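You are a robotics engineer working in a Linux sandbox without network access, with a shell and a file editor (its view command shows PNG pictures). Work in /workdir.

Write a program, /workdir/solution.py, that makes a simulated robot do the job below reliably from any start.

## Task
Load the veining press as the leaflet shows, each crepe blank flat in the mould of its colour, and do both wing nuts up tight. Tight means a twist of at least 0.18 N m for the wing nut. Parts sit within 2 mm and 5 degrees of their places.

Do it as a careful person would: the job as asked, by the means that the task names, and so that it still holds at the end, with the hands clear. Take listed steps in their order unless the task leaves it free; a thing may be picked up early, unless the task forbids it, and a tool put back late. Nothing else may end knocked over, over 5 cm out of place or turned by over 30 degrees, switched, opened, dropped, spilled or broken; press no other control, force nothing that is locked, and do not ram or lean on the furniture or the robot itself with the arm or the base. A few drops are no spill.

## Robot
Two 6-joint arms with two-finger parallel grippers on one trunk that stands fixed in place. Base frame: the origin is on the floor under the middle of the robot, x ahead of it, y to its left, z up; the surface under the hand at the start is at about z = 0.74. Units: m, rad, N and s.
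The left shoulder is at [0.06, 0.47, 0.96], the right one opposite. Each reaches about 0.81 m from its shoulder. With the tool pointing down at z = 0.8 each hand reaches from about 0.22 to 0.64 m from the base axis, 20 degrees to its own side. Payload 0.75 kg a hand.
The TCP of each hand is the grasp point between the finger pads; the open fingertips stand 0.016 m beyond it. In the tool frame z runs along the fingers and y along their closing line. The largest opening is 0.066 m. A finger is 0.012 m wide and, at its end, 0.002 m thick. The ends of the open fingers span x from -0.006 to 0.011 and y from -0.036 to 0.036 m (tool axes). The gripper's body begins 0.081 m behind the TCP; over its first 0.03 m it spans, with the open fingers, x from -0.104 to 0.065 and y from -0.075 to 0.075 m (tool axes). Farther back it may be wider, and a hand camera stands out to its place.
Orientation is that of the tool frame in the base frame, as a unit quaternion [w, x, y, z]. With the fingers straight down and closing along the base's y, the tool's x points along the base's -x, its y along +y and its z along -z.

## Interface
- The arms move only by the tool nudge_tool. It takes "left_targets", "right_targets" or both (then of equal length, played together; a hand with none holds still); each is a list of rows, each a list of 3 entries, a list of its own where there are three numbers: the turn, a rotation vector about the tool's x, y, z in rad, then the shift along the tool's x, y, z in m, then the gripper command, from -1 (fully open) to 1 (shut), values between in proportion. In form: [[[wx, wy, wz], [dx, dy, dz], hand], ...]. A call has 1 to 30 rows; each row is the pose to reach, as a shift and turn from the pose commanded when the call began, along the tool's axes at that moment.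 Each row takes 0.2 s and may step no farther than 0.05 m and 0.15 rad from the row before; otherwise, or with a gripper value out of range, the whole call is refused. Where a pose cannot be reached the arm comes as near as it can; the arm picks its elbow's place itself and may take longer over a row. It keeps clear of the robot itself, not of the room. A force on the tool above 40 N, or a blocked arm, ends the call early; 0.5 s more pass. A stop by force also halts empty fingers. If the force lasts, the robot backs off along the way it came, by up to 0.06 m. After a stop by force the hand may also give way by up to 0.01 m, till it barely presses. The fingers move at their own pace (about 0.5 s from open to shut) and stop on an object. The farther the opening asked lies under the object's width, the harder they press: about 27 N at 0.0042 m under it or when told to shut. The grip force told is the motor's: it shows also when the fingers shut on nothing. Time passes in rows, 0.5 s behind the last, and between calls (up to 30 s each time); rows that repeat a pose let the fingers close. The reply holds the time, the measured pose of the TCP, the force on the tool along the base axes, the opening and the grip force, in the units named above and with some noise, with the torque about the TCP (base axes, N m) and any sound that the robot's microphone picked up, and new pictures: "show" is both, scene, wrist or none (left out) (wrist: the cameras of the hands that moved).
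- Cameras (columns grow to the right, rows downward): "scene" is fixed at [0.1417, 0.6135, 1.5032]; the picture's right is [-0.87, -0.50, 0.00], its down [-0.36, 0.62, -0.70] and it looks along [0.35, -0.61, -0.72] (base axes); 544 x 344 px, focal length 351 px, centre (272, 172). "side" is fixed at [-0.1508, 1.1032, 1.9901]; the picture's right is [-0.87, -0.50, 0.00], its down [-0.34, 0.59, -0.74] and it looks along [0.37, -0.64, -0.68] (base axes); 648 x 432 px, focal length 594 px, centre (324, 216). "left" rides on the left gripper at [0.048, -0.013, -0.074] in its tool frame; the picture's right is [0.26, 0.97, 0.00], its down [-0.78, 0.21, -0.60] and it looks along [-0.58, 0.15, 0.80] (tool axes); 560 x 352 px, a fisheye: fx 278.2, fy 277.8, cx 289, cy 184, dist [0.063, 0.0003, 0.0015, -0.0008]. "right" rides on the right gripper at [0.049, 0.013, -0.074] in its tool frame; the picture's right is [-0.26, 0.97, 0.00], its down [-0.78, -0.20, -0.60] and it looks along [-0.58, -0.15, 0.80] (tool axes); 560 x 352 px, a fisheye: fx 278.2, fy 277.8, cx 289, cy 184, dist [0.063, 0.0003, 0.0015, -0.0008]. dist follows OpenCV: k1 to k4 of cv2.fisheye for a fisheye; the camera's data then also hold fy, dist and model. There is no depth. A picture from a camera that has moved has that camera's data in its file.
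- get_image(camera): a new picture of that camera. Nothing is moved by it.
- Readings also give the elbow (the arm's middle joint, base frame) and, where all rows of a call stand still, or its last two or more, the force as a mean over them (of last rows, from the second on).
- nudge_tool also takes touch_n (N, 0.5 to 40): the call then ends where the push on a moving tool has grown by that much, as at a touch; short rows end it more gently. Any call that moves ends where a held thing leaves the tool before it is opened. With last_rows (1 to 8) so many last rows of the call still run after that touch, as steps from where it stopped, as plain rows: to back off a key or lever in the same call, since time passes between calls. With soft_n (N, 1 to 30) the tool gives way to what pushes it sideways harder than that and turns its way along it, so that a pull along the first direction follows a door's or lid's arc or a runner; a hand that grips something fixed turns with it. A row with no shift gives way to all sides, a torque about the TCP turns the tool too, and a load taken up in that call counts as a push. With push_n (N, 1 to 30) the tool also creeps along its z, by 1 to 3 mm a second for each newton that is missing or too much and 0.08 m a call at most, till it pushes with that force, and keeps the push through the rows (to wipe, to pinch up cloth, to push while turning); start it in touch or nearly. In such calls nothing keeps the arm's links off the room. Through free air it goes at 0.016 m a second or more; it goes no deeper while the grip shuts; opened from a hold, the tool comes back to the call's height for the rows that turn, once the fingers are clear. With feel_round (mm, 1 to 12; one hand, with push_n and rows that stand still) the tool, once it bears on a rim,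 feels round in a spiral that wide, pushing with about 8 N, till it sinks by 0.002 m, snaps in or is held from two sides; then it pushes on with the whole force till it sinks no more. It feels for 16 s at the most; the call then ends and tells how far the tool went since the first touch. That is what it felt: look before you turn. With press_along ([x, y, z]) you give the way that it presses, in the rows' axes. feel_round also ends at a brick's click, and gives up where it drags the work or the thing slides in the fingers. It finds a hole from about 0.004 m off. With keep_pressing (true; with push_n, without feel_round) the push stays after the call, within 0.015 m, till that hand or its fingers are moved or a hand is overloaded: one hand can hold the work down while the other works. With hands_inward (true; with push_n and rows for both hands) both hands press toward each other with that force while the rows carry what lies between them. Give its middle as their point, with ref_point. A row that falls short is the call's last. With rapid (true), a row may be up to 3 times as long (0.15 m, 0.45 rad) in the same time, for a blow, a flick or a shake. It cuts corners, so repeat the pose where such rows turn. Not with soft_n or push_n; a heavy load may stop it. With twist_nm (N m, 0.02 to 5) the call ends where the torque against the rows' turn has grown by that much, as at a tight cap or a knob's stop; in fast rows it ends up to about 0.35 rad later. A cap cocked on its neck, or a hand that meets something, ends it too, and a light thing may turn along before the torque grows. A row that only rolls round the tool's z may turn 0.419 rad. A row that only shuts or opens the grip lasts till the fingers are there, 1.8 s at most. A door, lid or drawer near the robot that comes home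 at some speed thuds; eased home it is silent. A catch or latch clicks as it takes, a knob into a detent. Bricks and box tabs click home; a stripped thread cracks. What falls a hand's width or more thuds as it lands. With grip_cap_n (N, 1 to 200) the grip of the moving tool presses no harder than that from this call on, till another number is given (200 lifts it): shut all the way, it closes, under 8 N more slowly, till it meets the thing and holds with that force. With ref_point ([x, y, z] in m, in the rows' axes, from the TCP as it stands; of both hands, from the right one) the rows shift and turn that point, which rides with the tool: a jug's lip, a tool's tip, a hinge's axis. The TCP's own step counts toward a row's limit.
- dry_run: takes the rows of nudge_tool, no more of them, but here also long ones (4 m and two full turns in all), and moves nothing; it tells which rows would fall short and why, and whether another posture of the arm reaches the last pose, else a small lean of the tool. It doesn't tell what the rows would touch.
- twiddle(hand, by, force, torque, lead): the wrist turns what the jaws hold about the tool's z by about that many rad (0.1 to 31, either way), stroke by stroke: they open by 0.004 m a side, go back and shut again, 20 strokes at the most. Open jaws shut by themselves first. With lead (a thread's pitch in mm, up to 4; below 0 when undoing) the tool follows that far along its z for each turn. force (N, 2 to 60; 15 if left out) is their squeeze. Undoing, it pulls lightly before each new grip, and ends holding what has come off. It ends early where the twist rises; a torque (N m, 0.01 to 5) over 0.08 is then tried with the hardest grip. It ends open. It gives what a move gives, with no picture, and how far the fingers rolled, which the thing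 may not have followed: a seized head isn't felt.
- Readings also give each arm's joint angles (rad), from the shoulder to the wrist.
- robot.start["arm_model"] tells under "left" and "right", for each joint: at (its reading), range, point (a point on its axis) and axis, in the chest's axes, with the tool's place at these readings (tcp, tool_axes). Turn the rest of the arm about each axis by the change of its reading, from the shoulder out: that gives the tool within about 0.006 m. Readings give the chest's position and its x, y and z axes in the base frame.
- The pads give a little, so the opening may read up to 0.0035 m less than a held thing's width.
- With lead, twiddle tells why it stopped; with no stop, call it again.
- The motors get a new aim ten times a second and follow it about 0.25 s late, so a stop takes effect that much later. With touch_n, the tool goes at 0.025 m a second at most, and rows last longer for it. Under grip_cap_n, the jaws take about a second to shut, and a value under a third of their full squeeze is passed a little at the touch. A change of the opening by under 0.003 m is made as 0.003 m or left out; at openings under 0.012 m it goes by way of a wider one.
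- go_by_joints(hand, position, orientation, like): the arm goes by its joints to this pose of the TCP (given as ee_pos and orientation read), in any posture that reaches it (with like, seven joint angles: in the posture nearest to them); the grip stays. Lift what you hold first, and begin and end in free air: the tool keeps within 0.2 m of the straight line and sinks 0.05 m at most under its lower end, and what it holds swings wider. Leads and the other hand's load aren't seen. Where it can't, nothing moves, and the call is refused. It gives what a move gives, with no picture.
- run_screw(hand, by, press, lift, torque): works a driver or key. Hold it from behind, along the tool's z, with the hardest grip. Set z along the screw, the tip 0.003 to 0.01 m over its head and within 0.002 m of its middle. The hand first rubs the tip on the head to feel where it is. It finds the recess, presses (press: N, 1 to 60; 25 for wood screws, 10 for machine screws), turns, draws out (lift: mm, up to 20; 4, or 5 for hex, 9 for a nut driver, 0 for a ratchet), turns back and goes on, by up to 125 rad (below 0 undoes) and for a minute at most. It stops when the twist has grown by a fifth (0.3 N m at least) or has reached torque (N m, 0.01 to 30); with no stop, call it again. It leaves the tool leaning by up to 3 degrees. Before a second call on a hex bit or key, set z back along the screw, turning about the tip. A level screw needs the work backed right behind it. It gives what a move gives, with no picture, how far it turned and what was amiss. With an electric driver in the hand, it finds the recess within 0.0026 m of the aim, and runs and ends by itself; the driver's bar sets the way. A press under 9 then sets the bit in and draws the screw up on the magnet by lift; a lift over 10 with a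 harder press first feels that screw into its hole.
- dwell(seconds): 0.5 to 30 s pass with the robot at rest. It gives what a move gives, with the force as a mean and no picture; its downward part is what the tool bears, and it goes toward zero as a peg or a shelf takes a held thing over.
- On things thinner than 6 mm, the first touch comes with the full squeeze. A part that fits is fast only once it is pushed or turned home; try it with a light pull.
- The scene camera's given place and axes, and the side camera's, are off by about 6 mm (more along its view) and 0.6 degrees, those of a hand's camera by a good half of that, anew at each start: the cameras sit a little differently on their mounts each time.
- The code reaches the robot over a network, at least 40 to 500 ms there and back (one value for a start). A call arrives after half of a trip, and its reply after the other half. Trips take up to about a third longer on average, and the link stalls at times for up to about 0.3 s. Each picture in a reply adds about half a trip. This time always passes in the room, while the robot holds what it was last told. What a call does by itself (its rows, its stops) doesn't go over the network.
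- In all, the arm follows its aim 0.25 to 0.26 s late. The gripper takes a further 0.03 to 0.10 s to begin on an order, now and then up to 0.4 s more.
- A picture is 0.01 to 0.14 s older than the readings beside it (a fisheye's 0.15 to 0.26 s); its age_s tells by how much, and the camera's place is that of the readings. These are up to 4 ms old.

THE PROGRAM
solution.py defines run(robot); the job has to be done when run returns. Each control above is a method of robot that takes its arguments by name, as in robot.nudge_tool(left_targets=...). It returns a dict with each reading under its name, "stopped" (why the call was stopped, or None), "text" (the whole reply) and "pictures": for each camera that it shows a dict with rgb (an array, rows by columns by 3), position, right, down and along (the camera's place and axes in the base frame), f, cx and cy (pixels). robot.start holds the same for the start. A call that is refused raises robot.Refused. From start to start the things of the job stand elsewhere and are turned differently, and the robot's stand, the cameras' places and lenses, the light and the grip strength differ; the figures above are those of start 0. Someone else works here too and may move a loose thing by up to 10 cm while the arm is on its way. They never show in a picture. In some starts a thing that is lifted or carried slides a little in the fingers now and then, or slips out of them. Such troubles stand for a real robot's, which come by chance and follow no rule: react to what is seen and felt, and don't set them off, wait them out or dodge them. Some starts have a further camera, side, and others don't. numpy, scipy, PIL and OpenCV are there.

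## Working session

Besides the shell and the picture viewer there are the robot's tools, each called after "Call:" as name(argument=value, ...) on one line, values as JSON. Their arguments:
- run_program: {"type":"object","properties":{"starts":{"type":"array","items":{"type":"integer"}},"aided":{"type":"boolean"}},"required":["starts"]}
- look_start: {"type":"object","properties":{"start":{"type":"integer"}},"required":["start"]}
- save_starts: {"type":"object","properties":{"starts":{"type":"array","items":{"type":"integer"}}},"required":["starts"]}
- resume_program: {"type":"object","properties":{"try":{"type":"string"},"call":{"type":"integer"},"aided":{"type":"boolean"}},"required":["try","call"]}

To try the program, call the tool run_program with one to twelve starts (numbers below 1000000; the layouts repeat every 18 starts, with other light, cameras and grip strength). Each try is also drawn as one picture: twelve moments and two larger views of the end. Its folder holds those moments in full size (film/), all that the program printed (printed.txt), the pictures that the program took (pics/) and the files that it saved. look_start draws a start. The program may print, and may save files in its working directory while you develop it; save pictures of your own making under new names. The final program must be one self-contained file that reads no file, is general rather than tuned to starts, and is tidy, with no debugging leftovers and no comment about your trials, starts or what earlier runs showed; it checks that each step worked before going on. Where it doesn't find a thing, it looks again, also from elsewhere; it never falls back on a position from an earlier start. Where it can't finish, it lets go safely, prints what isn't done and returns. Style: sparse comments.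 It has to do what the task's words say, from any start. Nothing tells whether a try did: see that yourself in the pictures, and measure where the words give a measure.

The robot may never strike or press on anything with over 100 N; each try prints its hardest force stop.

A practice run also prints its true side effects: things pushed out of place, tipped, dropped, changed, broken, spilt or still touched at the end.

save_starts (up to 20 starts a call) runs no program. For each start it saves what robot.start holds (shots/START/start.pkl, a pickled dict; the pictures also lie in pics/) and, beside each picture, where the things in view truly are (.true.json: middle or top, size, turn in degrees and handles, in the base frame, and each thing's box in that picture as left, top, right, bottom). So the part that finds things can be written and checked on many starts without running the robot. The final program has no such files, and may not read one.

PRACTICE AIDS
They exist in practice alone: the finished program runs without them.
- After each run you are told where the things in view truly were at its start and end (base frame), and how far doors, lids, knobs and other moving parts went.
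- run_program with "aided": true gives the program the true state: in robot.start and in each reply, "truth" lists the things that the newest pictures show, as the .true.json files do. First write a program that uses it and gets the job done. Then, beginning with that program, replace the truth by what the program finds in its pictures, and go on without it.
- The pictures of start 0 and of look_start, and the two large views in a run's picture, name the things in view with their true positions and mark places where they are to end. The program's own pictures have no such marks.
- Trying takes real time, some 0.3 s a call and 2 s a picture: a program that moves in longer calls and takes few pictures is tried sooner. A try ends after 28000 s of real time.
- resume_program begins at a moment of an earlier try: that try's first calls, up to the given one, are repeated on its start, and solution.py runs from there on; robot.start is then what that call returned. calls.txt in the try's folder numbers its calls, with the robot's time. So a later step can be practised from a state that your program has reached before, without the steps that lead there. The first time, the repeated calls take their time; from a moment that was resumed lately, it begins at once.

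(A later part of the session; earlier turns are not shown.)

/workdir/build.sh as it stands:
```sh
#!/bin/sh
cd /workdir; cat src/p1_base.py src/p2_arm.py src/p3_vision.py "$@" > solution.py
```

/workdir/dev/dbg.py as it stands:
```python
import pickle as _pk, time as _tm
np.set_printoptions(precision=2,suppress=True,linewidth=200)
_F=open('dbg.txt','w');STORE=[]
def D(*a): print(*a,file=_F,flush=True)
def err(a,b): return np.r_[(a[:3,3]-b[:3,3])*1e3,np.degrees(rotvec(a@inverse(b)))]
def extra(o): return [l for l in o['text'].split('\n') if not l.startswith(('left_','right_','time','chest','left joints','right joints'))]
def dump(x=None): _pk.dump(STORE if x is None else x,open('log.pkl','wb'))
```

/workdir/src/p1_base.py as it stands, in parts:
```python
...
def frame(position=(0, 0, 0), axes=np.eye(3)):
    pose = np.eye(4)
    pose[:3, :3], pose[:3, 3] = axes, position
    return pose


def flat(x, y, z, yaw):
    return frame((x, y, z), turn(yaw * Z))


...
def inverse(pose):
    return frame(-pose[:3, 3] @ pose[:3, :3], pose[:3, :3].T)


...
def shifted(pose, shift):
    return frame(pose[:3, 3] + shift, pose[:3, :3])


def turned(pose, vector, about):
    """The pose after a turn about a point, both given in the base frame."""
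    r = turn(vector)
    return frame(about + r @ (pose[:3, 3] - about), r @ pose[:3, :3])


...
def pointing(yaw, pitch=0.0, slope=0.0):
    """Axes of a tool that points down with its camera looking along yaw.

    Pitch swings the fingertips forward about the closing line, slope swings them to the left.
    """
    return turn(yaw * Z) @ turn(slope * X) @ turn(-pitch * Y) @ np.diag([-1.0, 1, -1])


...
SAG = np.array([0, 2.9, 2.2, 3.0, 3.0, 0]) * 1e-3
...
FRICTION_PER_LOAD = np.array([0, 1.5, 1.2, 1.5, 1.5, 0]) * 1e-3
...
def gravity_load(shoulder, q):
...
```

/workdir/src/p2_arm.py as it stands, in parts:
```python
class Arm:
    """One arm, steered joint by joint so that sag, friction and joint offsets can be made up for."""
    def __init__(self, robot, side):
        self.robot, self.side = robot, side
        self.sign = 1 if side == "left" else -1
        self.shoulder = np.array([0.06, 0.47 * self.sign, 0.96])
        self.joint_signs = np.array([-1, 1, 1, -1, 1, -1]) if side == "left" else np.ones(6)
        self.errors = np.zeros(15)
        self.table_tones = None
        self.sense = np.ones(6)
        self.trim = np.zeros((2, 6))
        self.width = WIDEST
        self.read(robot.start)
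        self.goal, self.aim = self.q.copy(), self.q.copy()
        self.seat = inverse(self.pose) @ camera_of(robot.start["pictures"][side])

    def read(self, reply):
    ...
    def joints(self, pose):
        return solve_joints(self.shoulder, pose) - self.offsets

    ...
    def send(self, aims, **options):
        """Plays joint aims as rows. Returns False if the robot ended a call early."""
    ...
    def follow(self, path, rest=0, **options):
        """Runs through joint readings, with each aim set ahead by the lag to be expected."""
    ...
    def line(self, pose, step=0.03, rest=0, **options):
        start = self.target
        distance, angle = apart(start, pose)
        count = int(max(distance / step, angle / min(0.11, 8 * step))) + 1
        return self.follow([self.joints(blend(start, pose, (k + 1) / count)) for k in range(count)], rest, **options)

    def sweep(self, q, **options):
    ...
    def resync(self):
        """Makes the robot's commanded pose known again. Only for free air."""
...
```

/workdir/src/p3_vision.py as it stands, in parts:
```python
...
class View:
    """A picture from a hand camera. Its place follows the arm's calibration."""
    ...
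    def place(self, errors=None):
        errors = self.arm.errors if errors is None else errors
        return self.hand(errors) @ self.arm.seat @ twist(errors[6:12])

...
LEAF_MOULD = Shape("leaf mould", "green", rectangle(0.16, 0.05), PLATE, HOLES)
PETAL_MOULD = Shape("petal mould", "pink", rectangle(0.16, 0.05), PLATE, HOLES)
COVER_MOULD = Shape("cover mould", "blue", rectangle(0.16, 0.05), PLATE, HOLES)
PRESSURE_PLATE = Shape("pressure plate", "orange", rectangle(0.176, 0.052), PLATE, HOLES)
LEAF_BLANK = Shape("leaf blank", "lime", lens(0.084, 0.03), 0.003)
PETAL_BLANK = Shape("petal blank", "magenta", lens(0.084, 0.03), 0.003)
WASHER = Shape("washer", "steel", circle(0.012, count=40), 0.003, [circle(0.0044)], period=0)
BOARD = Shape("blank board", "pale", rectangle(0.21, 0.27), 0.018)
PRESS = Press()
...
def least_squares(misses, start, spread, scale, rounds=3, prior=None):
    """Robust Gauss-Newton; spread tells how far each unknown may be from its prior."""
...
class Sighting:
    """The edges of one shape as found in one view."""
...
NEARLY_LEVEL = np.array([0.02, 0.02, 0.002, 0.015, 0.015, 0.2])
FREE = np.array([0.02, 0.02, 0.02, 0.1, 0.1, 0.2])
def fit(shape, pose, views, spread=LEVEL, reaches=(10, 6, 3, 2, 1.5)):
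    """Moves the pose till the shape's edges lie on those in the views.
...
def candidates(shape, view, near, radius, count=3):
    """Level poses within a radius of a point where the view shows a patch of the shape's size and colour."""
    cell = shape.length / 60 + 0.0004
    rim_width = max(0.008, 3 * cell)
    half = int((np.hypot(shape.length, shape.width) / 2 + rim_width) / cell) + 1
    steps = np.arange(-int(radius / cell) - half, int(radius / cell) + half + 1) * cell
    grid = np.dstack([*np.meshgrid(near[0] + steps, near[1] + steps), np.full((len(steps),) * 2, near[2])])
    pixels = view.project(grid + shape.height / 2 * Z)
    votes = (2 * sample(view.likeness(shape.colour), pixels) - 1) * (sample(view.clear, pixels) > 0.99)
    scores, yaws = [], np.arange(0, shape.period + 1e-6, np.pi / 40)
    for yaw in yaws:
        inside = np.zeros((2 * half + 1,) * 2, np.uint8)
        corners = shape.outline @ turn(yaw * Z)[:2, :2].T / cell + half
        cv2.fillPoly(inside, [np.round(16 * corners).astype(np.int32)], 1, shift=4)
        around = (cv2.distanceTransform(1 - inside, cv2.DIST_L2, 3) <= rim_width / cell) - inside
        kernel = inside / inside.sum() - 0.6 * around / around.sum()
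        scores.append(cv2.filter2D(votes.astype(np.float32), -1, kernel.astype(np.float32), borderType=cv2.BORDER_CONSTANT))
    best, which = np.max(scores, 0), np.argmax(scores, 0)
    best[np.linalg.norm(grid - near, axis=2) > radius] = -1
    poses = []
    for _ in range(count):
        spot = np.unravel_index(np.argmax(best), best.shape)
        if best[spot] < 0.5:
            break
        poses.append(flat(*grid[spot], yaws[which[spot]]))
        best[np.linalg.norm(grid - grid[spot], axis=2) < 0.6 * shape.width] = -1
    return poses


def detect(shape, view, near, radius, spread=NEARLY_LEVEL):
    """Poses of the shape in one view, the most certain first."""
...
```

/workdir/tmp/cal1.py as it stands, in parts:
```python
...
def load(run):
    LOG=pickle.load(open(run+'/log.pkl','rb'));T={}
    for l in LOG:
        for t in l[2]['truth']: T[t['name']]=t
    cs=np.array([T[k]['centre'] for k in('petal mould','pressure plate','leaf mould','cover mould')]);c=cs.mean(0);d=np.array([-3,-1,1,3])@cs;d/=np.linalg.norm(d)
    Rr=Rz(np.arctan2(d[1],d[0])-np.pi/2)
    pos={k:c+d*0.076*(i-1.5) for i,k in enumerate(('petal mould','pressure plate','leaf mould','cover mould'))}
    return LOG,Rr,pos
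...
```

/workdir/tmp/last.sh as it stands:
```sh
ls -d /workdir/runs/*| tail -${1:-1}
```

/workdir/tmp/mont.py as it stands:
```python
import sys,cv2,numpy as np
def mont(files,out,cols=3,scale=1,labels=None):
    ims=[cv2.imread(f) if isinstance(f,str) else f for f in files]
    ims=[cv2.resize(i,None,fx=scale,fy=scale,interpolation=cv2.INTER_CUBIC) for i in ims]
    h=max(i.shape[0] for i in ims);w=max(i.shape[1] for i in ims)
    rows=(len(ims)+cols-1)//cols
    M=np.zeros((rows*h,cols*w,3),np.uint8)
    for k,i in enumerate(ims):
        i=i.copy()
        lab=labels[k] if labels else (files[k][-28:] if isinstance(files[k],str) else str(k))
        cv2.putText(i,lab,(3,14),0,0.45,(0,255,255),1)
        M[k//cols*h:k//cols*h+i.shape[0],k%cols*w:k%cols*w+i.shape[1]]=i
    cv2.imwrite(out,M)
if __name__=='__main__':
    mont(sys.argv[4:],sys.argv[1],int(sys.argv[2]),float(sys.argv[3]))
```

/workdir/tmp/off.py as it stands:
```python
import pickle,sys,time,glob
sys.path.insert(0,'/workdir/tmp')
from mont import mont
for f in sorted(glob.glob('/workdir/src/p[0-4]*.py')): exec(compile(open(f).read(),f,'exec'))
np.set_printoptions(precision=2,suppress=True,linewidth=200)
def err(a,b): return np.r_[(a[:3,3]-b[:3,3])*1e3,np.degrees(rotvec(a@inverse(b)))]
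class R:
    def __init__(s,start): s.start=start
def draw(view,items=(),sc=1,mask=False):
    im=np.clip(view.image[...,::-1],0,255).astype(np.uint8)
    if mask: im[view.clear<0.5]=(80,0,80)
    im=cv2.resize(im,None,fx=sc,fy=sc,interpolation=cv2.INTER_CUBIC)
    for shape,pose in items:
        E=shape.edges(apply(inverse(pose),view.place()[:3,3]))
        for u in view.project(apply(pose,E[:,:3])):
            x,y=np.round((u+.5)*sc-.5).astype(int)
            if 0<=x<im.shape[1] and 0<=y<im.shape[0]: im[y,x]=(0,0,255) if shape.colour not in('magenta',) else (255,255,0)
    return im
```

View /workdir/tmp/m2.png

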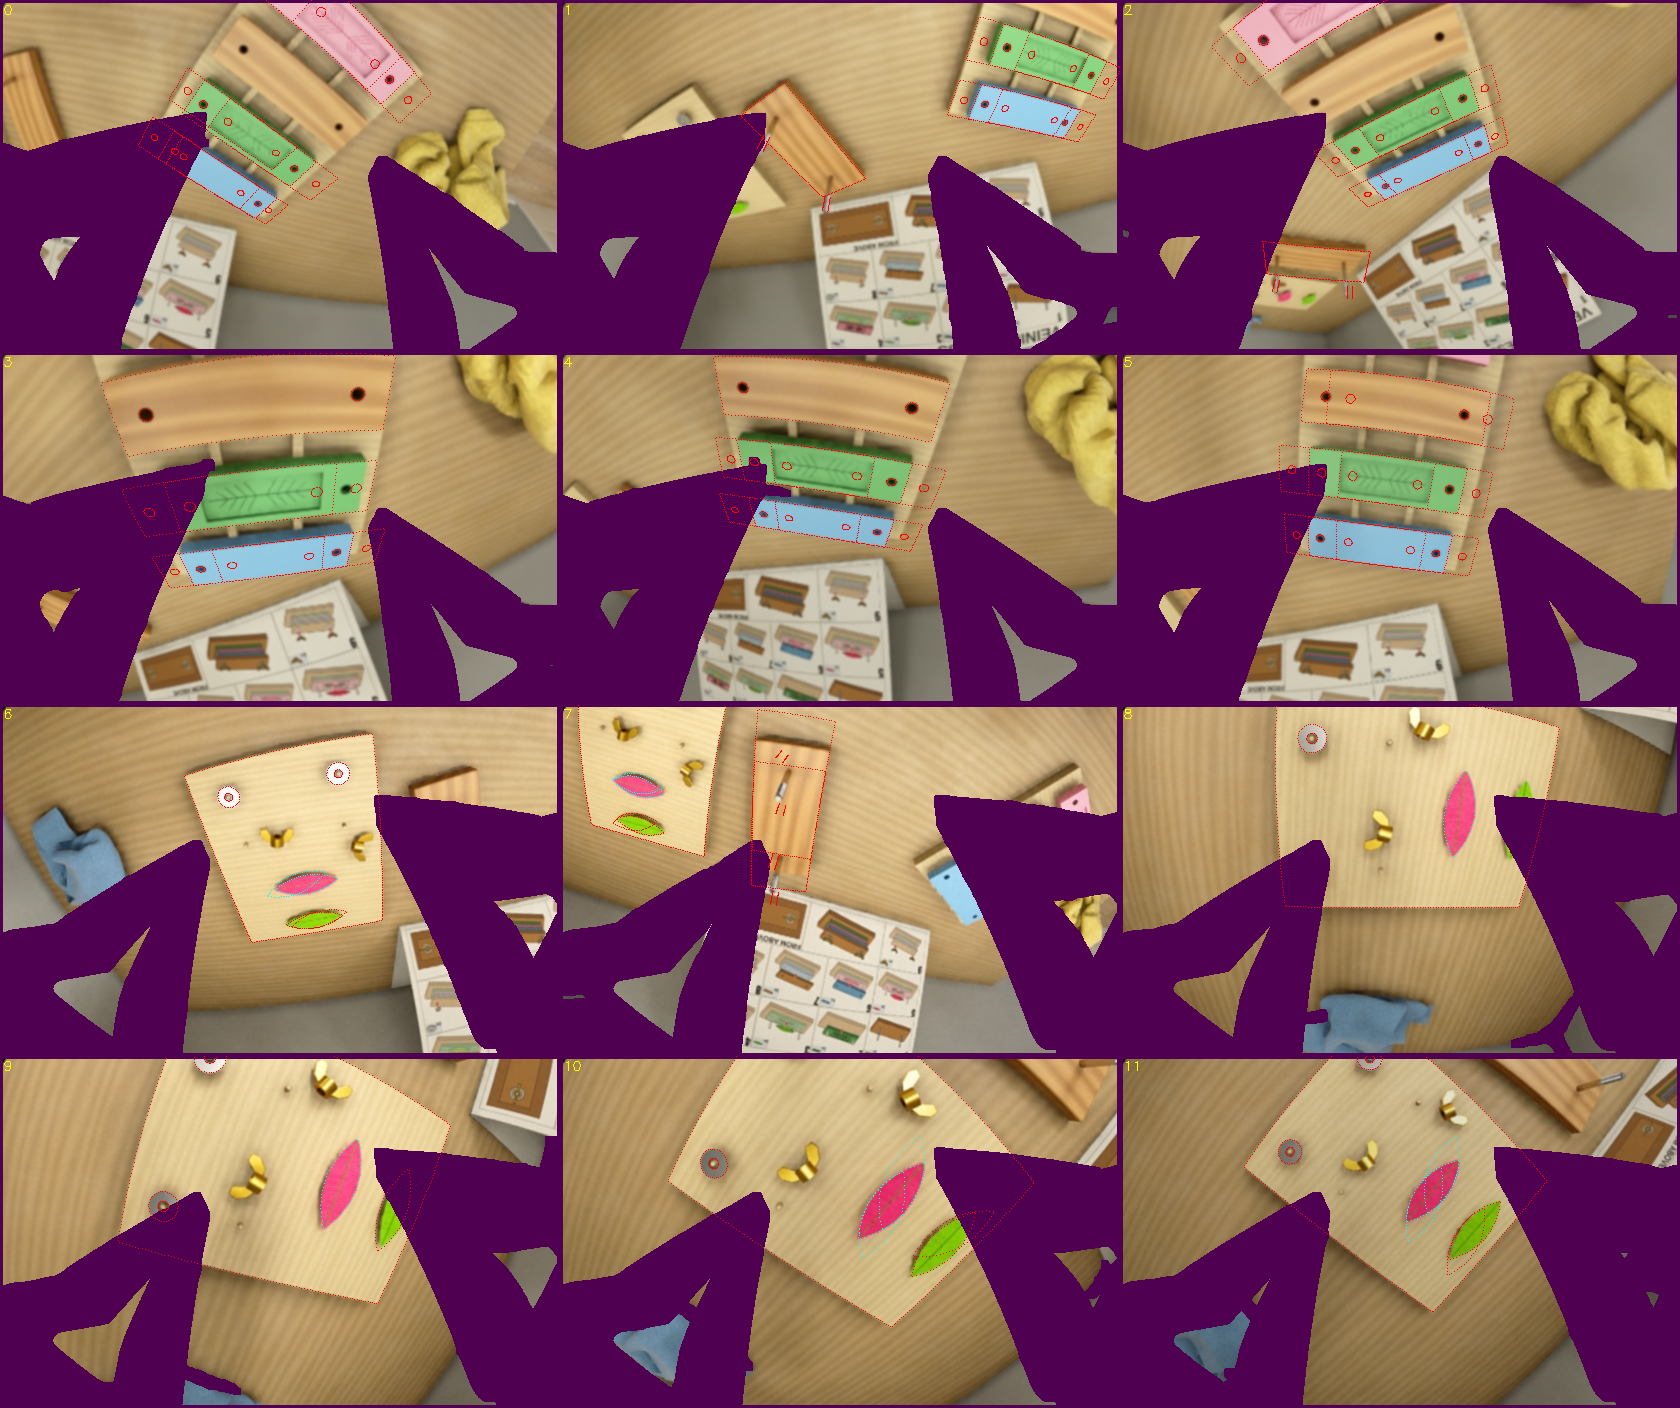

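```bash
cd /workdir && python3 - <<'E'
s=open('/workdir/src/p3_vision.py').read()
s=s.replace("""    best[np.linalg.norm(grid - near, axis=2) > radius] = -1
""","""    best[(np.linalg.norm(grid - near, axis=2) > radius) | (best < cv2.dilate(best, np.ones((9, 9), np.uint8)))] = -1
""")
s+='''ERROR_SPREAD = np.r_[0.002, 0.02, 0.02, 0.04, 0.04, 0.06, [0.004] * 3, [0.007] * 3, 2.5, 2.5, 0.005]


def bundle(arm, groups, scale):
    """Fits the arm's joint offsets, camera mount and lens to groups [pose, sightings] of level things at rest."""
    def level(k, x):
        dx, dy, dyaw = x[15 + 3 * k:18 + 3 * k]
        return groups[k][0] @ flat(dx, dy, 0, dyaw)

    def misses(x):
        eyes = {view: inverse(view.place(x[:15])) for view in {s.view for _, group in groups for s in group}}
        return np.concatenate([s.misses(eyes[s.view] @ level(k, x), x[:15])
                               for k, (_, group) in enumerate(groups) for s in group])

    spread = np.r_[ERROR_SPREAD, [0.05, 0.05, 0.3] * len(groups)]
    x = least_squares(misses, np.r_[arm.errors, np.zeros(3 * len(groups))], spread, scale, 3, 0 * spread)
    typical = np.median(abs(misses(x)))
    for k, pose in enumerate([level(k, x) for k in range(len(groups))]):
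        groups[k][0] = pose
    arm.errors = x[:15]
    return typical


def calibrate(arm, views, things):
    """Calibrates from views of things, given as (shape, rough pose). Returns their poses, or None if they don't agree."""
    groups = []
    for shape, pose in things:
        found = [(view, detect(shape, view, pose[:3, 3], 0.07, FREE)) for view in views]
        group = [Sighting(shape, poses[0] @ flat(0, 0, 0, np.pi * (poses[0][:3, 0] @ pose[:3, 0] < 0)), view, 1.5)
                 for view, poses in found if poses]
        groups.append([pose, group])
    if len({s.view for _, group in groups for s in group}) < 0.6 * len(views):
        return None
    before = arm.errors
    for scale in (20, 4, 1):
        bundle(arm, arm.groups + groups, scale)
    for reach in (4, 2):
        for (shape, _), group in zip(things, groups):
            group[1] = [Sighting(shape, group[0], view, reach) for view in views]
        typical = bundle(arm, arm.groups + groups, 0.15 * reach)
    arm.typical = typical
    if typical > 0.35:
        arm.errors = before
        return None
    arm.groups += groups
    return [pose for pose, _ in groups]


'''
open('/workdir/src/p3_vision.py','w').write(s)
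s=open('/workdir/src/p2_arm.py').read()
s=s.replace("        self.table_tones = None\n","        self.groups = []\n        self.table_tones = None\n")
open('/workdir/src/p2_arm.py','w').write(s)
E
cat > tmp/t2.py <<'E'
exec(open('/workdir/tmp/off.py').read())
NAMES={'leaf mould':LEAF_MOULD,'petal mould':PETAL_MOULD,'cover mould':COVER_MOULD,'pressure plate':PRESSURE_PLATE,'veining press base':PRESS,'blank board':BOARD,'wired leaf blank':LEAF_BLANK,'wired petal blank':PETAL_BLANK,'thick washer':WASHER}
out={}
for d in sys.argv[1:]:
    start,S,things=pickle.load(open(d+'/log.pkl','rb'))
    T=[(NAMES[t['name']],flat(*t['centre'][:2],t['foot_top_z'][0],np.radians(t['yaw']))) for t in things if t['name'] in NAMES]
    for side in('left','right'):
        A=Arm(R(start),side);V=[View(p,A) for tag,s,q,p in S if s==side];t=time.time()
        use=[x for x in T if x[0] in ((LEAF_MOULD,PETAL_MOULD,COVER_MOULD) if side=='left' else (BOARD,))]
        P=calibrate(A,V,use)
        print(d,side,'%.1fs'%(time.time()-t),'typ %.3f'%A.typical,A.errors[:12]*1e3,A.errors[12:]*[1,1,1e3],A.table_tones)
        if P is None: continue
        sh=A.shoulder;a=np.arctan2(*(P[0][:2,3]-sh[:2])[::-1])-np.arctan2(*(use[0][1][:2,3]-sh[:2])[::-1])
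        res=[]
        for shape,p in T:
            p=turned(p,a*Z,sh)
            if (p[1,3]*A.sign<-0.1): continue
            f,m,s=fit(shape,p,V,FREE if shape is not WASHER else NEARLY_LEVEL*[1,1,3,1,1,1],(3,2,1.5))
            print('    %-15s'%shape.name,err(f,p),'m %.2f s %.2f'%(m,s));res.append((shape.name,f))
        out[d,side]=(A.errors,res)
pickle.dump(out,open('tmp/cal.pkl','wb'))
E
python3 tmp/t2.py runs/010_start12 runs/011*
```

```text
runs/010_start12 left 4.1s typ 0.190 [ -0.     5.11  -9.47  -6.21 -26.83  28.73  -1.14  -1.49  -1.93  -1.48  -0.69   0.2 ] [-1.84  1.22  3.65] [0.16 0.35 5.22]
    press base      [ 1.75 -1.25  1.63  0.22  0.07  0.05] m 0.74 s 0.15
    leaf mould      [ 0.83  0.28 -0.56 -0.07 -0.48  0.21] m 0.41 s 0.87
    petal mould     [ 1.26  1.09  0.02 -0.03 -0.64  0.03] m 0.40 s 0.50
    cover mould     [-1.17  0.71 -0.09  1.05  1.13  0.67] m 0.27 s 0.76
    pressure plate  [ 0.81  0.67  0.09 -0.2  -0.53 -0.29] m 0.23 s 0.79
runs/010_start12 right 1.9s typ 0.109 [ -0.01 -11.1   14.36  15.8   -2.04 -65.85  -0.2    3.81   3.2    5.75   0.08  -1.05] [-1.66 -2.85 -2.9 ] [0.17 0.33 5.26]
    press base      [ 0.5  -0.6   2.84 -0.61 -0.26 -0.08] m 0.57 s 0.43
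    leaf blank      [-1.31  0.14 -1.39  0.37 -0.78  0.  ] m 0.88 s 0.86
    petal blank     [-1.75  0.64 -1.1   0.2  -1.21 -0.43] m 0.89 s 1.00
    washer          [-1.44 -0.24  0.91  0.74 -0.28  5.72] m 0.99 s 0.50
    washer          [-2.6  -0.49  0.05 -0.22  0.87 12.33] m 0.86 s 0.57
    blank board     [-1.95 -0.67 -0.04  0.02 -0.06 -0.68] m 1.00 s 0.62
runs/011_start15 left 4.2s typ 0.302 [  0.01   2.73  -4.63 -34.06  10.18   2.7   -1.97  -1.83   2.1    1.08  -0.62  -0.04] [-0.35 -0.9   0.84] [0.16 0.32 5.12]
    press base      [-0.32  1.28  2.55  1.1   0.01  0.23] m 0.58 s 0.36
    leaf mould      [-0.67  0.19 -0.07 -0.17  0.05  0.78] m 0.93 s 0.92
    petal mould     [-0.64 -0.58 -0.42  0.11  0.17  0.78] m 0.85 s 0.57
    cover mould     [-1.23  0.97  0.29  0.01 -0.44  0.71] m 0.93 s 0.83
    pressure plate  [-1.25 -0.64 -0.26 -0.21  0.46  0.89] m 0.88 s 0.85
runs/011_start15 right 1.8s typ 0.225 [  0.     7.37  -9.48 -25.49  -3.06  39.69  -0.43   1.06   4.64 -14.36   0.55   1.21] [-1.74  2.01  8.4 ] [0.18 0.38 5.01]
    press base      [ 1.07  0.28  2.17 -2.27 -0.51  0.01] m 0.56 s 0.15
    leaf blank      [  2.89  -0.02  -1.55   4.05 -11.43   1.84] m 0.57 s 0.67
    petal blank     [  1.79  -0.51  -0.71   2.81 -12.83   1.45] m 0.40 s 0.81
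    washer          [ 1.9   1.54  0.56  0.84 -0.39 -1.11] m 0.65 s 0.42
    washer          [ 0.12  0.18 -0.11 -0.07 -0.09 -0.02] m 0.27 s 0.74
    blank board     [-0.14  1.82  0.12  0.08 -0.2  -0.02] m 0.62 s 0.57
runs/011_start16 left 4.1s typ 0.181 [  0.     6.87 -14.21  -1.36 -32.3   22.38  -1.58  -2.37  -5.63  -4.44  -9.77  -6.55] [ 0.67 -1.02  0.76] [0.17 0.33 5.12]
    press base      [ 0.85 -2.08 -1.32 -1.31 -0.27 -0.25] m 0.44 s 0.41
    leaf mould      [ 0.63 -2.5  -0.01 -0.17  1.    0.04] m 0.44 s 0.84
    petal mould     [ 1.32 -2.67  0.52 -0.17  0.14 -0.07] m 0.38 s 0.55
    cover mould     [ 1.61 -2.06 -0.47  1.06 -4.7   0.02] m 0.37 s 0.79
    pressure plate  [ 0.6  -2.03 -0.32 -0.05 -0.35  0.18] m 0.41 s 0.78
runs/011_start16 right 1.9s typ 0.133 [ -0.01  -8.14   7.25  53.03  -1.82 -60.06   4.2   -0.05   2.15   5.4   -3.97  -4.77] [ 0.1  -2.74 -4.79] [0.18 0.35 5.11]
    leaf blank      [ 1.47  0.07 -1.18  1.21 -0.54  0.98] m 0.89 s 0.79
    petal blank     [ 1.24  0.36 -1.23  0.77 -1.31  0.53] m 0.90 s 0.96
    washer          [ 1.07  1.19  0.32  0.63 -0.52  4.96] m 0.92 s 0.47
    washer          [ 0.32  0.69  0.18 -0.54 -0.22  2.59] m 0.93 s 0.73
    blank board     [ 1.41  0.67 -0.04 -0.03 -0.04  0.  ] m 0.97 s 0.63
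runs/011_start4 left 3.9s typ 0.311 [ -0.     8.98 -12.09  38.55   9.69  23.55  -3.05  -0.57   2.3   -7.16  -3.    -1.24] [-2.16 -1.11  8.35] [0.25 0.39 5.16]
    press base      [-1.37  0.97  0.81  1.52  1.36  0.28] m 0.75 s 0.16
    leaf mould      [-0.17 -0.04  0.2   0.01  0.25  0.16] m 0.85 s 0.78
    petal mould     [ 0.15  0.   -0.22 -0.5  -0.05  0.33] m 0.84 s 0.52
    cover mould     [-0.3  -0.27  0.15  0.35 -0.21  0.55] m 0.89 s 0.69
    pressure plate  [ 0.   -0.53  0.12 -0.11  0.24  0.08] m 0.87 s 0.75
runs/011_start4 right 1.9s typ 0.286 [ -0.01   3.64  -4.87   6.66   2.2  -50.16   2.22   1.49  -5.49   0.74   0.53  -0.91] [-0.15  0.09  0.27] [0.18 0.32 5.14]
    press base      [-0.24 -0.05  1.67 -0.23  0.27  0.21] m 0.48 s 0.42
    leaf blank      [-1.25  0.26 -0.94 -0.92  0.29 -1.31] m 0.75 s 0.87
    petal blank     [-1.53  0.58 -0.24 -0.58  0.08 -0.76] m 0.76 s 1.00
    washer          [-0.55 -0.59  0.84 -0.04 -0.45  2.51] m 0.66 s 0.82
    washer          [-0.71 -0.99  0.82  0.15 -0.39  0.47] m 0.75 s 0.59
    blank board     [-1.03 -0.26 -0.05 -0.12 -0.07 -0.25] m 0.84 s 0.68
runs/011_start9 left 4.0s typ 0.221 [  0.     1.71  -4.78 -42.    12.53  32.09  -1.3   -0.79  -9.28   0.2    2.     2.29] [-1.04 -1.17  1.49] [0.14 0.32 5.21]
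    press base      [ 1.08 -0.9   0.55  1.41  0.32  0.67] m 0.66 s 0.22
    leaf mould      [ 0.37 -0.16 -0.12  0.1   0.12  0.03] m 0.96 s 0.84
    petal mould     [-0.33 -1.27 -0.35  0.09  0.69  0.11] m 0.92 s 0.48
    cover mould     [ 0.05  0.08  0.14  0.07 -0.44  0.04] m 0.95 s 0.75
    pressure plate  [-0.4  -0.23 -0.29  0.11  0.27  0.08] m 0.93 s 0.75
runs/011_start9 right 1.9s typ 0.418 [0. 0. 0. 0. 0. 0. 0. 0. 0. 0. 0. 0.] [0. 0. 0.] [0.2  0.36 5.16]
```

```bash
cd /workdir && cat > tmp/t3.py <<'E'
exec(open('/workdir/tmp/off.py').read())
NAMES={'leaf mould':LEAF_MOULD,'petal mould':PETAL_MOULD,'cover mould':COVER_MOULD,'pressure plate':PRESSURE_PLATE,'veining press base':PRESS,'blank board':BOARD,'wired leaf blank':LEAF_BLANK,'wired petal blank':PETAL_BLANK,'thick washer':WASHER}
d,side=sys.argv[1:3]
start,S,things=pickle.load(open(d+'/log.pkl','rb'))
T=[(NAMES[t['name']],flat(*t['centre'][:2],t['foot_top_z'][0],np.radians(t['yaw']))) for t in things if t['name'] in NAMES]
A=Arm(R(start),side);S=[s for s in S if s[1]==side];V=[View(p,A) for tag,s,q,p in S]
use=[x for x in T if x[0] in ((LEAF_MOULD,PETAL_MOULD,COVER_MOULD) if side=='left' else (BOARD,))]
P=calibrate(A,V,use);print(A.typical)
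ims=[]
for v,s in zip(V,S):
    f,m,se=fit(use[0][0],P[0],[v],FREE,(6,3,2,1.5))
    print(err(f,P[0]),'%.2f %.2f'%(m,se),(v.q-s[2])*1e3,s[3]['age_s'])
    ims.append(draw(v,[(u[0],p) for u,p in zip(use,P)]))
mont(ims[2:8],'tmp/m2.png',3)
E
python3 tmp/t3.py runs/011_start15 right;python3 tmp/t3.py runs/010_start12 left
```

```text
0.22535312010018688
[-0.11 -0.27 -0.03 -0.22  0.03 -0.13] 0.99 0.78 [-1.56 -0.63  0.31  0.5   0.19 -0.97] 0.228
[ 1.2  -0.44 -1.23 -0.22 -0.14  0.01] 1.00 0.65 [-2.35 -1.7   3.11  1.2   0.74 -2.56] 0.24
[ 0.15  0.49  1.5  -0.14  0.68 -0.31] 0.99 0.42 [ 3.34  2.02 -4.76 -3.63 -0.4   5.68] 0.233
[ 1.61 -0.02  3.99 -0.28  2.42 -0.28] 0.98 0.40 [ 2.18  0.91 -2.42 -1.42 -2.14  3.75] 0.234
[-0.35 -0.59  0.56 -0.04  0.23 -0.1 ] 0.99 0.45 [ 1.3   0.87 -3.4  -0.54  0.94  2.59] 0.215
[0.   2.21 1.45 0.49 0.02 0.25] 0.98 0.52 [ 0.93  0.83 -3.56  0.09 -0.21  1.14] 0.23
[-0.82  0.25  0.5  -0.04  0.07 -0.14] 0.99 0.39 [ 1.02  0.99 -1.33 -0.72  0.15  2.11] 0.219
[-1.2   0.66 -0.14 -0.15  0.19 -0.17] 0.99 0.49 [ 0.63  1.25 -1.15 -0.11 -0.65  0.5 ] 0.244
[-0.93  0.24  0.7  -0.19  0.01 -0.11] 0.99 0.55 [ 0.28 -1.12  1.74 -0.07 -1.41  0.22] 0.235
[-0.74 -0.46  0.67 -0.16 -0.23  0.01] 0.99 0.52 [-0.94  2.28 -6.07  0.52  3.64  0.66] 0.226
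[-0.04 -0.1   0.2  -0.11 -0.07 -0.08] 0.99 0.58 [-0.95 -0.25  0.59  0.22  0.53 -0.96] 0.215
[-0.1   2.23  1.32  0.24 -0.04 -0.07] 0.98 0.58 [-1.2   0.49 -1.57  3.35  1.07 -1.75] 0.241
[-0.85  0.66 -0.18  0.09 -0.19  0.15] 0.99 0.66 [-2.52  0.85  0.77  2.37 -0.17 -3.67] 0.232
[-1.    0.07  0.29 -0.27 -0.13 -0.06] 0.99 0.66 [-3.12  2.46 -3.24  0.13  4.01 -3.23] 0.222
[-0.11  0.17 -0.14  0.11 -0.23 -0.07] 0.99 0.77 [ -2.53  13.37 -23.87  -2.81  13.49   0.25] 0.245
[-1.44 -0.11  0.26 -0.22 -0.17 -0.05] 0.99 0.76 [-4.01  2.63 -5.3  -0.42  5.99 -5.13] 0.223
0.1899144111860817
[ 0.4   0.1  -0.74 -0.65 -0.13 -0.17] 0.94 0.94 [ 0.38 -0.17  0.48 -0.17 -1.26  1.13] 0.195
[ 0.96  1.12 -1.82  0.53  0.11  0.13] 0.98 1.00 [-0.   -0.75  0.38 -0.84 -0.38 -0.58] 0.177
[ 0.79 -0.05 -0.69  0.07 -0.53  0.19] 0.98 1.00 [ 0.16  0.36 -0.15 -1.25 -0.55  1.03] 0.18
[ 0.95 -0.1  -1.04 -0.36 -0.25 -0.17] 1.00 0.68 [-1.36  0.78 -1.02 -0.68 -0.33 -1.38] 0.19
[ 0.42 -0.41 -0.37 -0.03 -0.48  0.1 ] 0.99 0.80 [ 0.03 -0.47  0.68 -1.4  -1.    0.15] 0.193
[ 0.17  0.17 -1.28 -0.3   0.24 -0.08] 0.99 0.78 [-0.23  1.73 -2.7  -0.46  0.59 -0.15] 0.179
[ 0.39 -0.2  -0.66 -0.09 -0.08 -0.02] 0.95 0.98 [-0.95 -0.99  0.72 -1.01  0.96 -1.68] 0.191
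[ 0.64  0.37 -1.34  0.73  0.06  0.1 ] 0.99 1.00 [-0.48  2.32 -5.31 -0.61  2.84 -0.33] 0.174
[ 0.53 -0.04 -0.96 -0.09 -0.27 -0.02] 0.95 1.00 [ 0.15 -0.73  1.88 -1.02 -1.8   0.67] 0.167
[-0.05 -0.18  0.02  0.08  0.01 -0.04] 0.97 0.83 [-0.89 -0.85  1.77  0.66 -0.98 -0.85] 0.163
[ 0.4   0.52 -1.39  0.65  0.11  0.23] 0.97 1.00 [-0.32  0.51 -1.36 -0.6   0.65 -0.87] 0.173
[-0.97  0.25  0.28  2.11  3.48 -0.11] 0.99 0.82 [ 0.1  -0.83  0.21 -2.19  0.21 -0.26] 0.192
[ 0.29  0.72 -2.24  0.04 -0.78 -0.16] 0.99 0.60 [ 0.14 -0.19  3.51  0.2  -1.89  0.6 ] 0.188
[ 0.47  0.94 -1.68  0.69 -0.35  0.04] 0.99 0.90 [-0.25 -1.64  1.71 -0.73 -0.35 -1.15] 0.184
[ 0.74  0.61 -0.86 -0.24 -0.14 -0.07] 0.98 0.68 [ 0.14 -2.55  6.11 -0.02 -8.41 -3.22] 0.19
[ 0.41  0.34 -1.89  0.7  -0.21  0.07] 0.98 0.72 [ 0.08 -1.09  1.35 -1.78 -1.22 -1.26] 0.19
```

```bash
cd /workdir && cat > dev/e8.py <<'E'
def run(robot):
    A=Arm(robot,'right');A.resync()
    def series(tag,n=7):
        q0=A.q.copy();D(tag,'goal miss',(A.q-A.goal)*1e3,err(A.pose,A.target))
        for k in range(n):
            A.read(robot.dwell(seconds=0.5));D('   ',A.reply['time'],(A.q-q0)*1e3,err(A.pose,A.target))
    for k,(p,y) in enumerate([([0.45,-0.3,0.9],0.5),([0.33,-0.05,0.86],1.2),([0.5,-0.25,0.88],-0.5)]):
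        P=frame(p,pointing(y));A.sweep(A.joints(P));series('sweep')
        A.line(shifted(P,[0,0,-0.03]),0.01);series('line',4)
    P=frame([0.33,-0.05,0.86],pointing(1.2))
    for k in range(3):
        for Q in (shifted(P,[0.06,-0.1,0.05]),P):
            a=A.goal.copy();b=A.joints(Q);n=14
            A.follow([a+(b-a)*(0.5-0.5*np.cos(np.pi*(i+1)/n)) for i in range(n)]);series('smooth',3)
E
./build.sh dev/dbg.py dev/e8.py
```

```text
(no output)
```

Call:
run_program(starts=[15])

```text
start 15: the program ran to its end; ended at 90 s after 64 calls; force stops 0; side effects: none; picture: runs/012_start15/film.png
truly, at the start (base frame, m): veining press base middle [0.572, 0.102, 0.788], turned 16.0 degrees; leaf mould middle [0.56, 0.353, 0.773], turned -71.0 degrees; wired leaf blank middle [0.685, -0.195, 0.767], turned -87.0 degrees; petal mould middle [0.417, 0.302, 0.773], turned -71.0 degrees; wired petal blank middle [0.62, -0.198, 0.767], turned -87.0 degrees; cover mould middle [0.632, 0.378, 0.773], turned -71.0 degrees; pressure plate middle [0.489, 0.328, 0.773], turned -71.0 degrees; thick washer middle [0.483, -0.145, 0.767], turned -87.0 degrees; thick washer middle [0.488, -0.265, 0.767], turned -87.0 degrees; wing nut middle [0.538, -0.315, 0.752], turned -166.0 degrees; wing nut middle [0.539, -0.238, 0.766], turned -163.0 degrees; blank board middle [0.585, -0.2, 0.755], turned -87.0 degrees; mould board middle [0.525, 0.34, 0.753], turned -71.0 degrees; blue linen napkin middle [0.527, -0.51, 0.76], its own corners [[0.514, -0.512, 0.741], [0.455, -0.566, 0.741], [0.544, -0.542, 0.787], [0.643, -0.487, 0.741]], 16% lying open
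truly, at the end (base frame, m): veining press base middle [0.572, 0.102, 0.788], turned 16.0 degrees; leaf mould middle [0.56, 0.353, 0.773], turned -71.0 degrees; wired leaf blank middle [0.685, -0.195, 0.767], turned -87.0 degrees; petal mould middle [0.417, 0.302, 0.773], turned -71.0 degrees; wired petal blank middle [0.62, -0.198, 0.767], turned -87.0 degrees; cover mould middle [0.632, 0.378, 0.773], turned -71.0 degrees; pressure plate middle [0.489, 0.328, 0.773], turned -71.0 degrees; thick washer middle [0.483, -0.145, 0.767], turned -87.0 degrees; thick washer middle [0.488, -0.265, 0.767], turned -87.0 degrees; wing nut middle [0.538, -0.315, 0.752], turned -166.0 degrees; wing nut middle [0.539, -0.238, 0.766], turned -163.0 degrees; blank board middle [0.585, -0.2, 0.755], turned -87.0 degrees; mould board middle [0.525, 0.34, 0.753], turned -71.0 degrees
```

```bash
cd /workdir && cat $(sh tmp/last.sh)/dbg.txt
```

```text
sweep goal miss [ 0.51 -0.35 -0.08  2.26 -0.99  2.65] [-0.03  0.67  0.17  0.14 -0.03 -0.18]
    3.7 [ 0.32 -0.61  4.73 -0.18 -3.97 -2.46] [-0.72  0.48 -0.86  0.13 -0.02 -0.01]
    4.8 [ 0.23 -0.75  4.98 -0.22 -3.82 -2.48] [-0.79  0.4  -0.86  0.12 -0.01 -0.02]
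    5.8 [ 0.3  -1.03  5.11 -0.19 -3.62 -2.46] [-0.87  0.41 -0.78  0.12 -0.01 -0.01]
    7.0 [ 0.14 -1.08  5.18 -0.26 -3.57 -2.5 ] [-0.86  0.32 -0.78  0.12 -0.   -0.02]
    8.1 [ 0.05 -1.63  5.6  -0.3  -3.47 -2.52] [-0.96  0.23 -0.66  0.11 -0.01 -0.02]
    9.2 [-0.4  -2.19  6.56  0.07 -3.92 -2.71] [-1.08  0.04 -0.68  0.13 -0.   -0.05]
    10.3 [-0.4  -2.37  6.52  0.07 -3.83 -2.71] [-1.07  0.04 -0.6   0.14 -0.01 -0.05]
line goal miss [-0.06 -4.76  7.61  0.27 -6.19  0.15] [-0.91 -0.37  0.04  0.09 -0.17 -0.02]
    12.6 [-0.33  0.75 -0.05  0.23 -0.12 -1.52] [-0.89 -0.48 -0.26  0.09 -0.14  0.04]
    13.6 [-0.58  0.95  0.32  0.11 -0.13 -1.58] [-0.98 -0.65 -0.45  0.07 -0.11  0.03]
    14.7 [-0.62  0.84  0.97  0.17  0.07 -1.6 ] [-1.21 -0.76 -0.57  0.05 -0.07  0.03]
    15.8 [-0.72  1.08  1.27  0.13  0.02 -1.62] [-1.3  -0.85 -0.75  0.04 -0.04  0.03]
sweep goal miss [ 2.4  -6.93  5.92  1.87  3.2  -3.02] [-2.27 -0.68  1.81 -0.05  0.15  0.27]
    19.3 [ 0.15  0.95 -1.94 -0.2   1.56 -0.44] [-2.19 -0.49  1.88 -0.08  0.16  0.31]
    20.4 [ 0.23  1.48 -2.93 -0.16  2.09 -0.42] [-2.15 -0.34  1.89 -0.09  0.16  0.31]
    21.4 [ 0.18  1.44 -3.22 -0.18  2.01 -0.43] [-2.07 -0.26  1.99 -0.07  0.15  0.31]
    22.5 [ 0.26  1.99 -3.94  0.16  1.43 -1.83] [-2.    0.03  1.92 -0.02  0.14  0.39]
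    23.6 [ 0.12  2.18 -4.27  0.41  0.94 -1.9 ] [-1.89  0.18  1.91  0.02  0.13  0.38]
    24.7 [ 0.21  2.71 -5.26  0.44  1.47 -1.88] [-1.85  0.33  1.92  0.01  0.14  0.38]
    25.8 [ 0.08  2.76 -5.36  0.39  1.4  -1.91] [-1.76  0.32  1.93  0.02  0.13  0.38]
line goal miss [ 2.5   5.86 -4.66 -4.87 -5.52 -5.37] [ 0.7   1.79 -1.67  0.07 -0.34  0.57]
    28.1 [ 0.05  0.38  0.47  0.02 -0.3   0.01] [ 0.6   1.68 -1.98  0.05 -0.33  0.58]
    29.2 [-0.39  0.85  0.6  -0.16 -0.51 -0.1 ] [ 0.77  1.49 -2.25  0.02 -0.32  0.56]
    30.3 [-0.26  1.2   0.72 -0.4  -0.07 -0.03] [ 0.66  1.36 -2.46 -0.03 -0.3   0.57]
    31.4 [-0.21  1.42  1.   -0.38 -0.09 -0.01] [ 0.57  1.28 -2.65 -0.05 -0.29  0.57]
sweep goal miss [ -1.05   9.97 -10.07  -0.31  -0.25   3.72] [ 2.3   0.5  -2.08 -0.01 -0.03 -0.27]
    36.2 [ 0.06  0.04 -1.07 -0.28  0.78  1.43] [ 2.46  0.56 -1.79 -0.01 -0.04 -0.34]
    37.3 [-0.63 -0.27 -1.58 -0.13  0.47  1.2 ] [ 2.82  0.38 -1.5   0.02 -0.1  -0.37]
    38.4 [-0.54 -1.01 -1.54 -0.9   0.17  1.31] [ 2.96  0.34 -1.15  0.01 -0.17 -0.36]
    39.5 [-0.26 -1.41 -1.79 -0.78  0.31  1.39] [ 2.95  0.52 -0.87  0.03 -0.19 -0.35]
    40.7 [-0.45 -1.9  -1.96 -0.43  0.22  1.29] [ 3.06  0.54 -0.59  0.07 -0.22 -0.36]
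    41.8 [-0.34 -1.98 -3.16 -1.75  0.42  1.46] [ 3.44  0.52 -0.21  0.03 -0.31 -0.34]
    42.8 [-0.3  -2.47 -3.32 -2.11  0.3   1.51] [ 3.57  0.52  0.08  0.03 -0.36 -0.33]
line goal miss [ -1.54  -8.66  13.01  -2.49 -10.17   5.24] [-0.57 -1.63  0.71  0.03 -0.36 -0.33]
    45.1 [-0.    0.46  0.64 -0.   -0.87  0.  ] [-0.65 -1.67  0.3   0.03 -0.34 -0.33]
    46.2 [-0.36  0.29  1.34  0.35 -0.53 -0.16] [-0.84 -1.9   0.2   0.02 -0.29 -0.35]
    47.3 [-0.32  0.58  1.54 -0.04 -0.32 -0.09] [-0.95 -2.   -0.   -0.01 -0.26 -0.34]
    48.4 [-0.39  0.8   1.83 -0.07 -0.34 -0.11] [-1.03 -2.09 -0.19 -0.03 -0.24 -0.34]
smooth goal miss [-3.06 -2.35  5.64 -1.09  4.92 -2.36] [-0.72 -2.93 -0.51 -0.37  0.3  -0.02]
    54.1 [ 0.33 -0.48  1.32  0.82 -2.27 -2.22] [-0.88 -2.66 -0.67 -0.28  0.27  0.11]
    55.2 [ 0.45 -0.94  1.8   0.87 -2.4  -2.19] [-0.99 -2.68 -0.59 -0.27  0.27  0.12]
    56.3 [ 0.45 -1.11  1.76  0.87 -2.32 -2.19] [-0.99 -2.68 -0.5  -0.27  0.26  0.12]
smooth goal miss [-4.99 -0.55  0.34 -4.81  0.07 -0.93] [ 2.81 -1.89  0.18 -0.13 -0.22 -0.13]
    60.8 [ 0.56  0.75 -1.52 -0.14 -0.21  0.88] [ 2.83 -1.39  0.23 -0.09 -0.26 -0.15]
    61.9 [ 0.69  0.88 -2.12 -0.09 -0.5   0.91] [ 2.9  -1.15  0.33 -0.05 -0.28 -0.14]
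    63.0 [ 0.86  1.26 -2.85 -0.02 -0.39  0.96] [ 2.91 -0.95  0.35 -0.04 -0.28 -0.14]
smooth goal miss [ 4.93 -1.81  0.53 -3.12  4.16 -2.77] [-1.81  0.57  0.68 -0.24  0.    0.5 ]
    67.5 [-0.24 -0.15  0.26 -0.1   0.17 -0.06] [-1.8   0.41  0.68 -0.25  0.01  0.49]
    68.6 [-0.47 -0.47  0.49 -0.21  0.43 -0.13] [-1.78  0.24  0.76 -0.26  0.01  0.48]
    69.7 [-0.59 -1.15  1.01 -0.26  0.3  -0.16] [-1.81  0.13  0.92 -0.25 -0.    0.48]
smooth goal miss [-5.15 -5.35  5.69 -1.97 -5.74 -6.82] [ 2.41 -1.67  1.09  0.2  -0.26  0.14]
    74.2 [ 0.22 -0.14 -0.19  0.08 -0.58  1.44] [ 2.41 -1.45  1.21  0.25 -0.28  0.07]
    75.2 [ 0.39  0.24 -0.92  0.15 -0.47  1.49] [ 2.42 -1.25  1.22  0.26 -0.29  0.07]
    76.3 [ 0.65  0.49 -1.4   0.25 -0.79  1.56] [ 2.4  -1.01  1.24  0.29 -0.3   0.08]
smooth goal miss [ 3.02 -1.6   4.38 -3.29  2.53 -3.34] [-1.78 -0.66 -0.5  -0.34  0.1   0.43]
    80.8 [-0.36 -1.21  0.45  0.37  2.15  0.71] [-2.08 -1.08 -0.07 -0.38  0.17  0.36]
    81.9 [-0.48 -1.89  1.31  0.32  1.7   0.67] [-2.13 -1.22 -0.01 -0.37  0.15  0.35]
    83.0 [-0.48 -1.73  1.    0.32  2.27  0.67] [-2.15 -1.24  0.01 -0.39  0.17  0.35]
smooth goal miss [-3.21 -2.63  2.22 -2.1  -2.24 -3.44] [ 1.68 -1.07  0.69  0.07 -0.18  0.06]
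    87.5 [ 0.17  0.16 -0.32  0.07 -0.21  0.04] [ 1.67 -0.91  0.7   0.09 -0.18  0.06]
    88.5 [ 0.55  0.55 -1.42 -0.51  0.12  0.23] [ 1.73 -0.66  0.82  0.09 -0.22  0.09]
    89.6 [ 0.4   0.52 -2.1  -0.05 -0.29  0.13] [ 1.88 -0.41  1.02  0.16 -0.24  0.07]
```

```bash
cd /workdir && cat > dev/e9.py <<'E'
def run(robot):
    A=Arm(robot,'right');A.resync();rng=np.random.default_rng(0)
    def sag(q): return SAG*gravity_load(A.shoulder,q)
    def band(q): return np.array([8,3,5,7,8,8])*1e-3+FRICTION_PER_LOAD*abs(gravity_load(A.shoulder,q))
    def e():
        x=err(A.pose,A.target);return '%.2f/%.2f/%.2f'%(np.linalg.norm(x[:2]),abs(x[2]),np.linalg.norm(x[3:]))
    for mode in ('gauss1','gauss2','pulse','pulse1'):
        bias=np.zeros(6)
        for k in range(6):
            P=frame([0.33,-0.03,0.86]+rng.uniform(-.03,.03,3),pointing(rng.uniform(0,2)))
            A.trim*=0;A.sweep(A.joints(P));o=mode+' '+e()
            g=A.goal;b=band(g);gain=np.ones(6)*0.7;last=np.zeros(6)
            for it in range(5):
                c=g-sag(g)+bias
                if mode=='gauss1': A.send([c+b*a*(-1)**i for i,a in enumerate(np.linspace(2.0,0.4,13))]+[c])
                elif mode=='gauss2': A.send([c+b*a*(-1)**i for i,a in enumerate(np.linspace(1.6,0.5,10)) for _ in (0,1)]+[c])
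                else:
                    m=g-A.q;mv=abs(m)>0.0006
                    gain=np.where(mv&(np.sign(m)==last),gain+0.2,np.where(mv&(last!=0),gain-0.1,gain));last=np.sign(m)*mv
                    A.send([c+b*gain*np.sign(m)*mv]*(2 if mode=='pulse' else 1)+[c])
                STORE.append((mode,k,it,(A.q-g)*1e3))
                if mode.startswith('gauss'): bias=bias-0.7*(A.q-g)
                o+='  '+e()
            p=A.pose;A.read(robot.dwell(seconds=2));x=err(A.pose,p)
            D(o,'| drift %.2f/%.2f'%(np.linalg.norm(x[:3]),np.linalg.norm(x[3:])),bias*1e3)
    dump()
E
./build.sh dev/dbg.py dev/e9.py
```

```text
(no output)
```

Call:
run_program(starts=[15])

```text
start 15: the program ran to its end; ended at 432 s after 169 calls; force stops 0; side effects: none; picture: runs/013_start15/film.png
truly, at the start (base frame, m): veining press base middle [0.572, 0.102, 0.788], turned 16.0 degrees; leaf mould middle [0.56, 0.353, 0.773], turned -71.0 degrees; wired leaf blank middle [0.685, -0.195, 0.767], turned -87.0 degrees; petal mould middle [0.417, 0.302, 0.773], turned -71.0 degrees; wired petal blank middle [0.62, -0.198, 0.767], turned -87.0 degrees; cover mould middle [0.632, 0.378, 0.773], turned -71.0 degrees; pressure plate middle [0.489, 0.328, 0.773], turned -71.0 degrees; thick washer middle [0.483, -0.145, 0.767], turned -87.0 degrees; thick washer middle [0.488, -0.265, 0.767], turned -87.0 degrees; wing nut middle [0.538, -0.315, 0.752], turned -166.0 degrees; wing nut middle [0.539, -0.238, 0.766], turned -163.0 degrees; blank board middle [0.585, -0.2, 0.755], turned -87.0 degrees; mould board middle [0.525, 0.34, 0.753], turned -71.0 degrees; blue linen napkin middle [0.527, -0.51, 0.76], its own corners [[0.514, -0.512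, 0.741], [0.455, -0.566, 0.741], [0.544, -0.542, 0.787], [0.643, -0.487, 0.741]], 16% lying open
truly, at the end (base frame, m): veining press base middle [0.572, 0.102, 0.788], turned 16.0 degrees; leaf mould middle [0.56, 0.353, 0.773], turned -71.0 degrees; wired leaf blank middle [0.685, -0.195, 0.767], turned -87.0 degrees; petal mould middle [0.417, 0.302, 0.773], turned -71.0 degrees; wired petal blank middle [0.62, -0.198, 0.767], turned -87.0 degrees; cover mould middle [0.632, 0.378, 0.773], turned -71.0 degrees; pressure plate middle [0.489, 0.328, 0.773], turned -71.0 degrees; thick washer middle [0.483, -0.145, 0.767], turned -87.0 degrees; thick washer middle [0.488, -0.265, 0.767], turned -87.0 degrees; wing nut middle [0.538, -0.315, 0.752], turned -166.0 degrees; wing nut middle [0.539, -0.238, 0.766], turned -163.0 degrees; blank board middle [0.585, -0.2, 0.755], turned -87.0 degrees; mould board middle [0.525, 0.34, 0.753], turned -71.0 degrees
```

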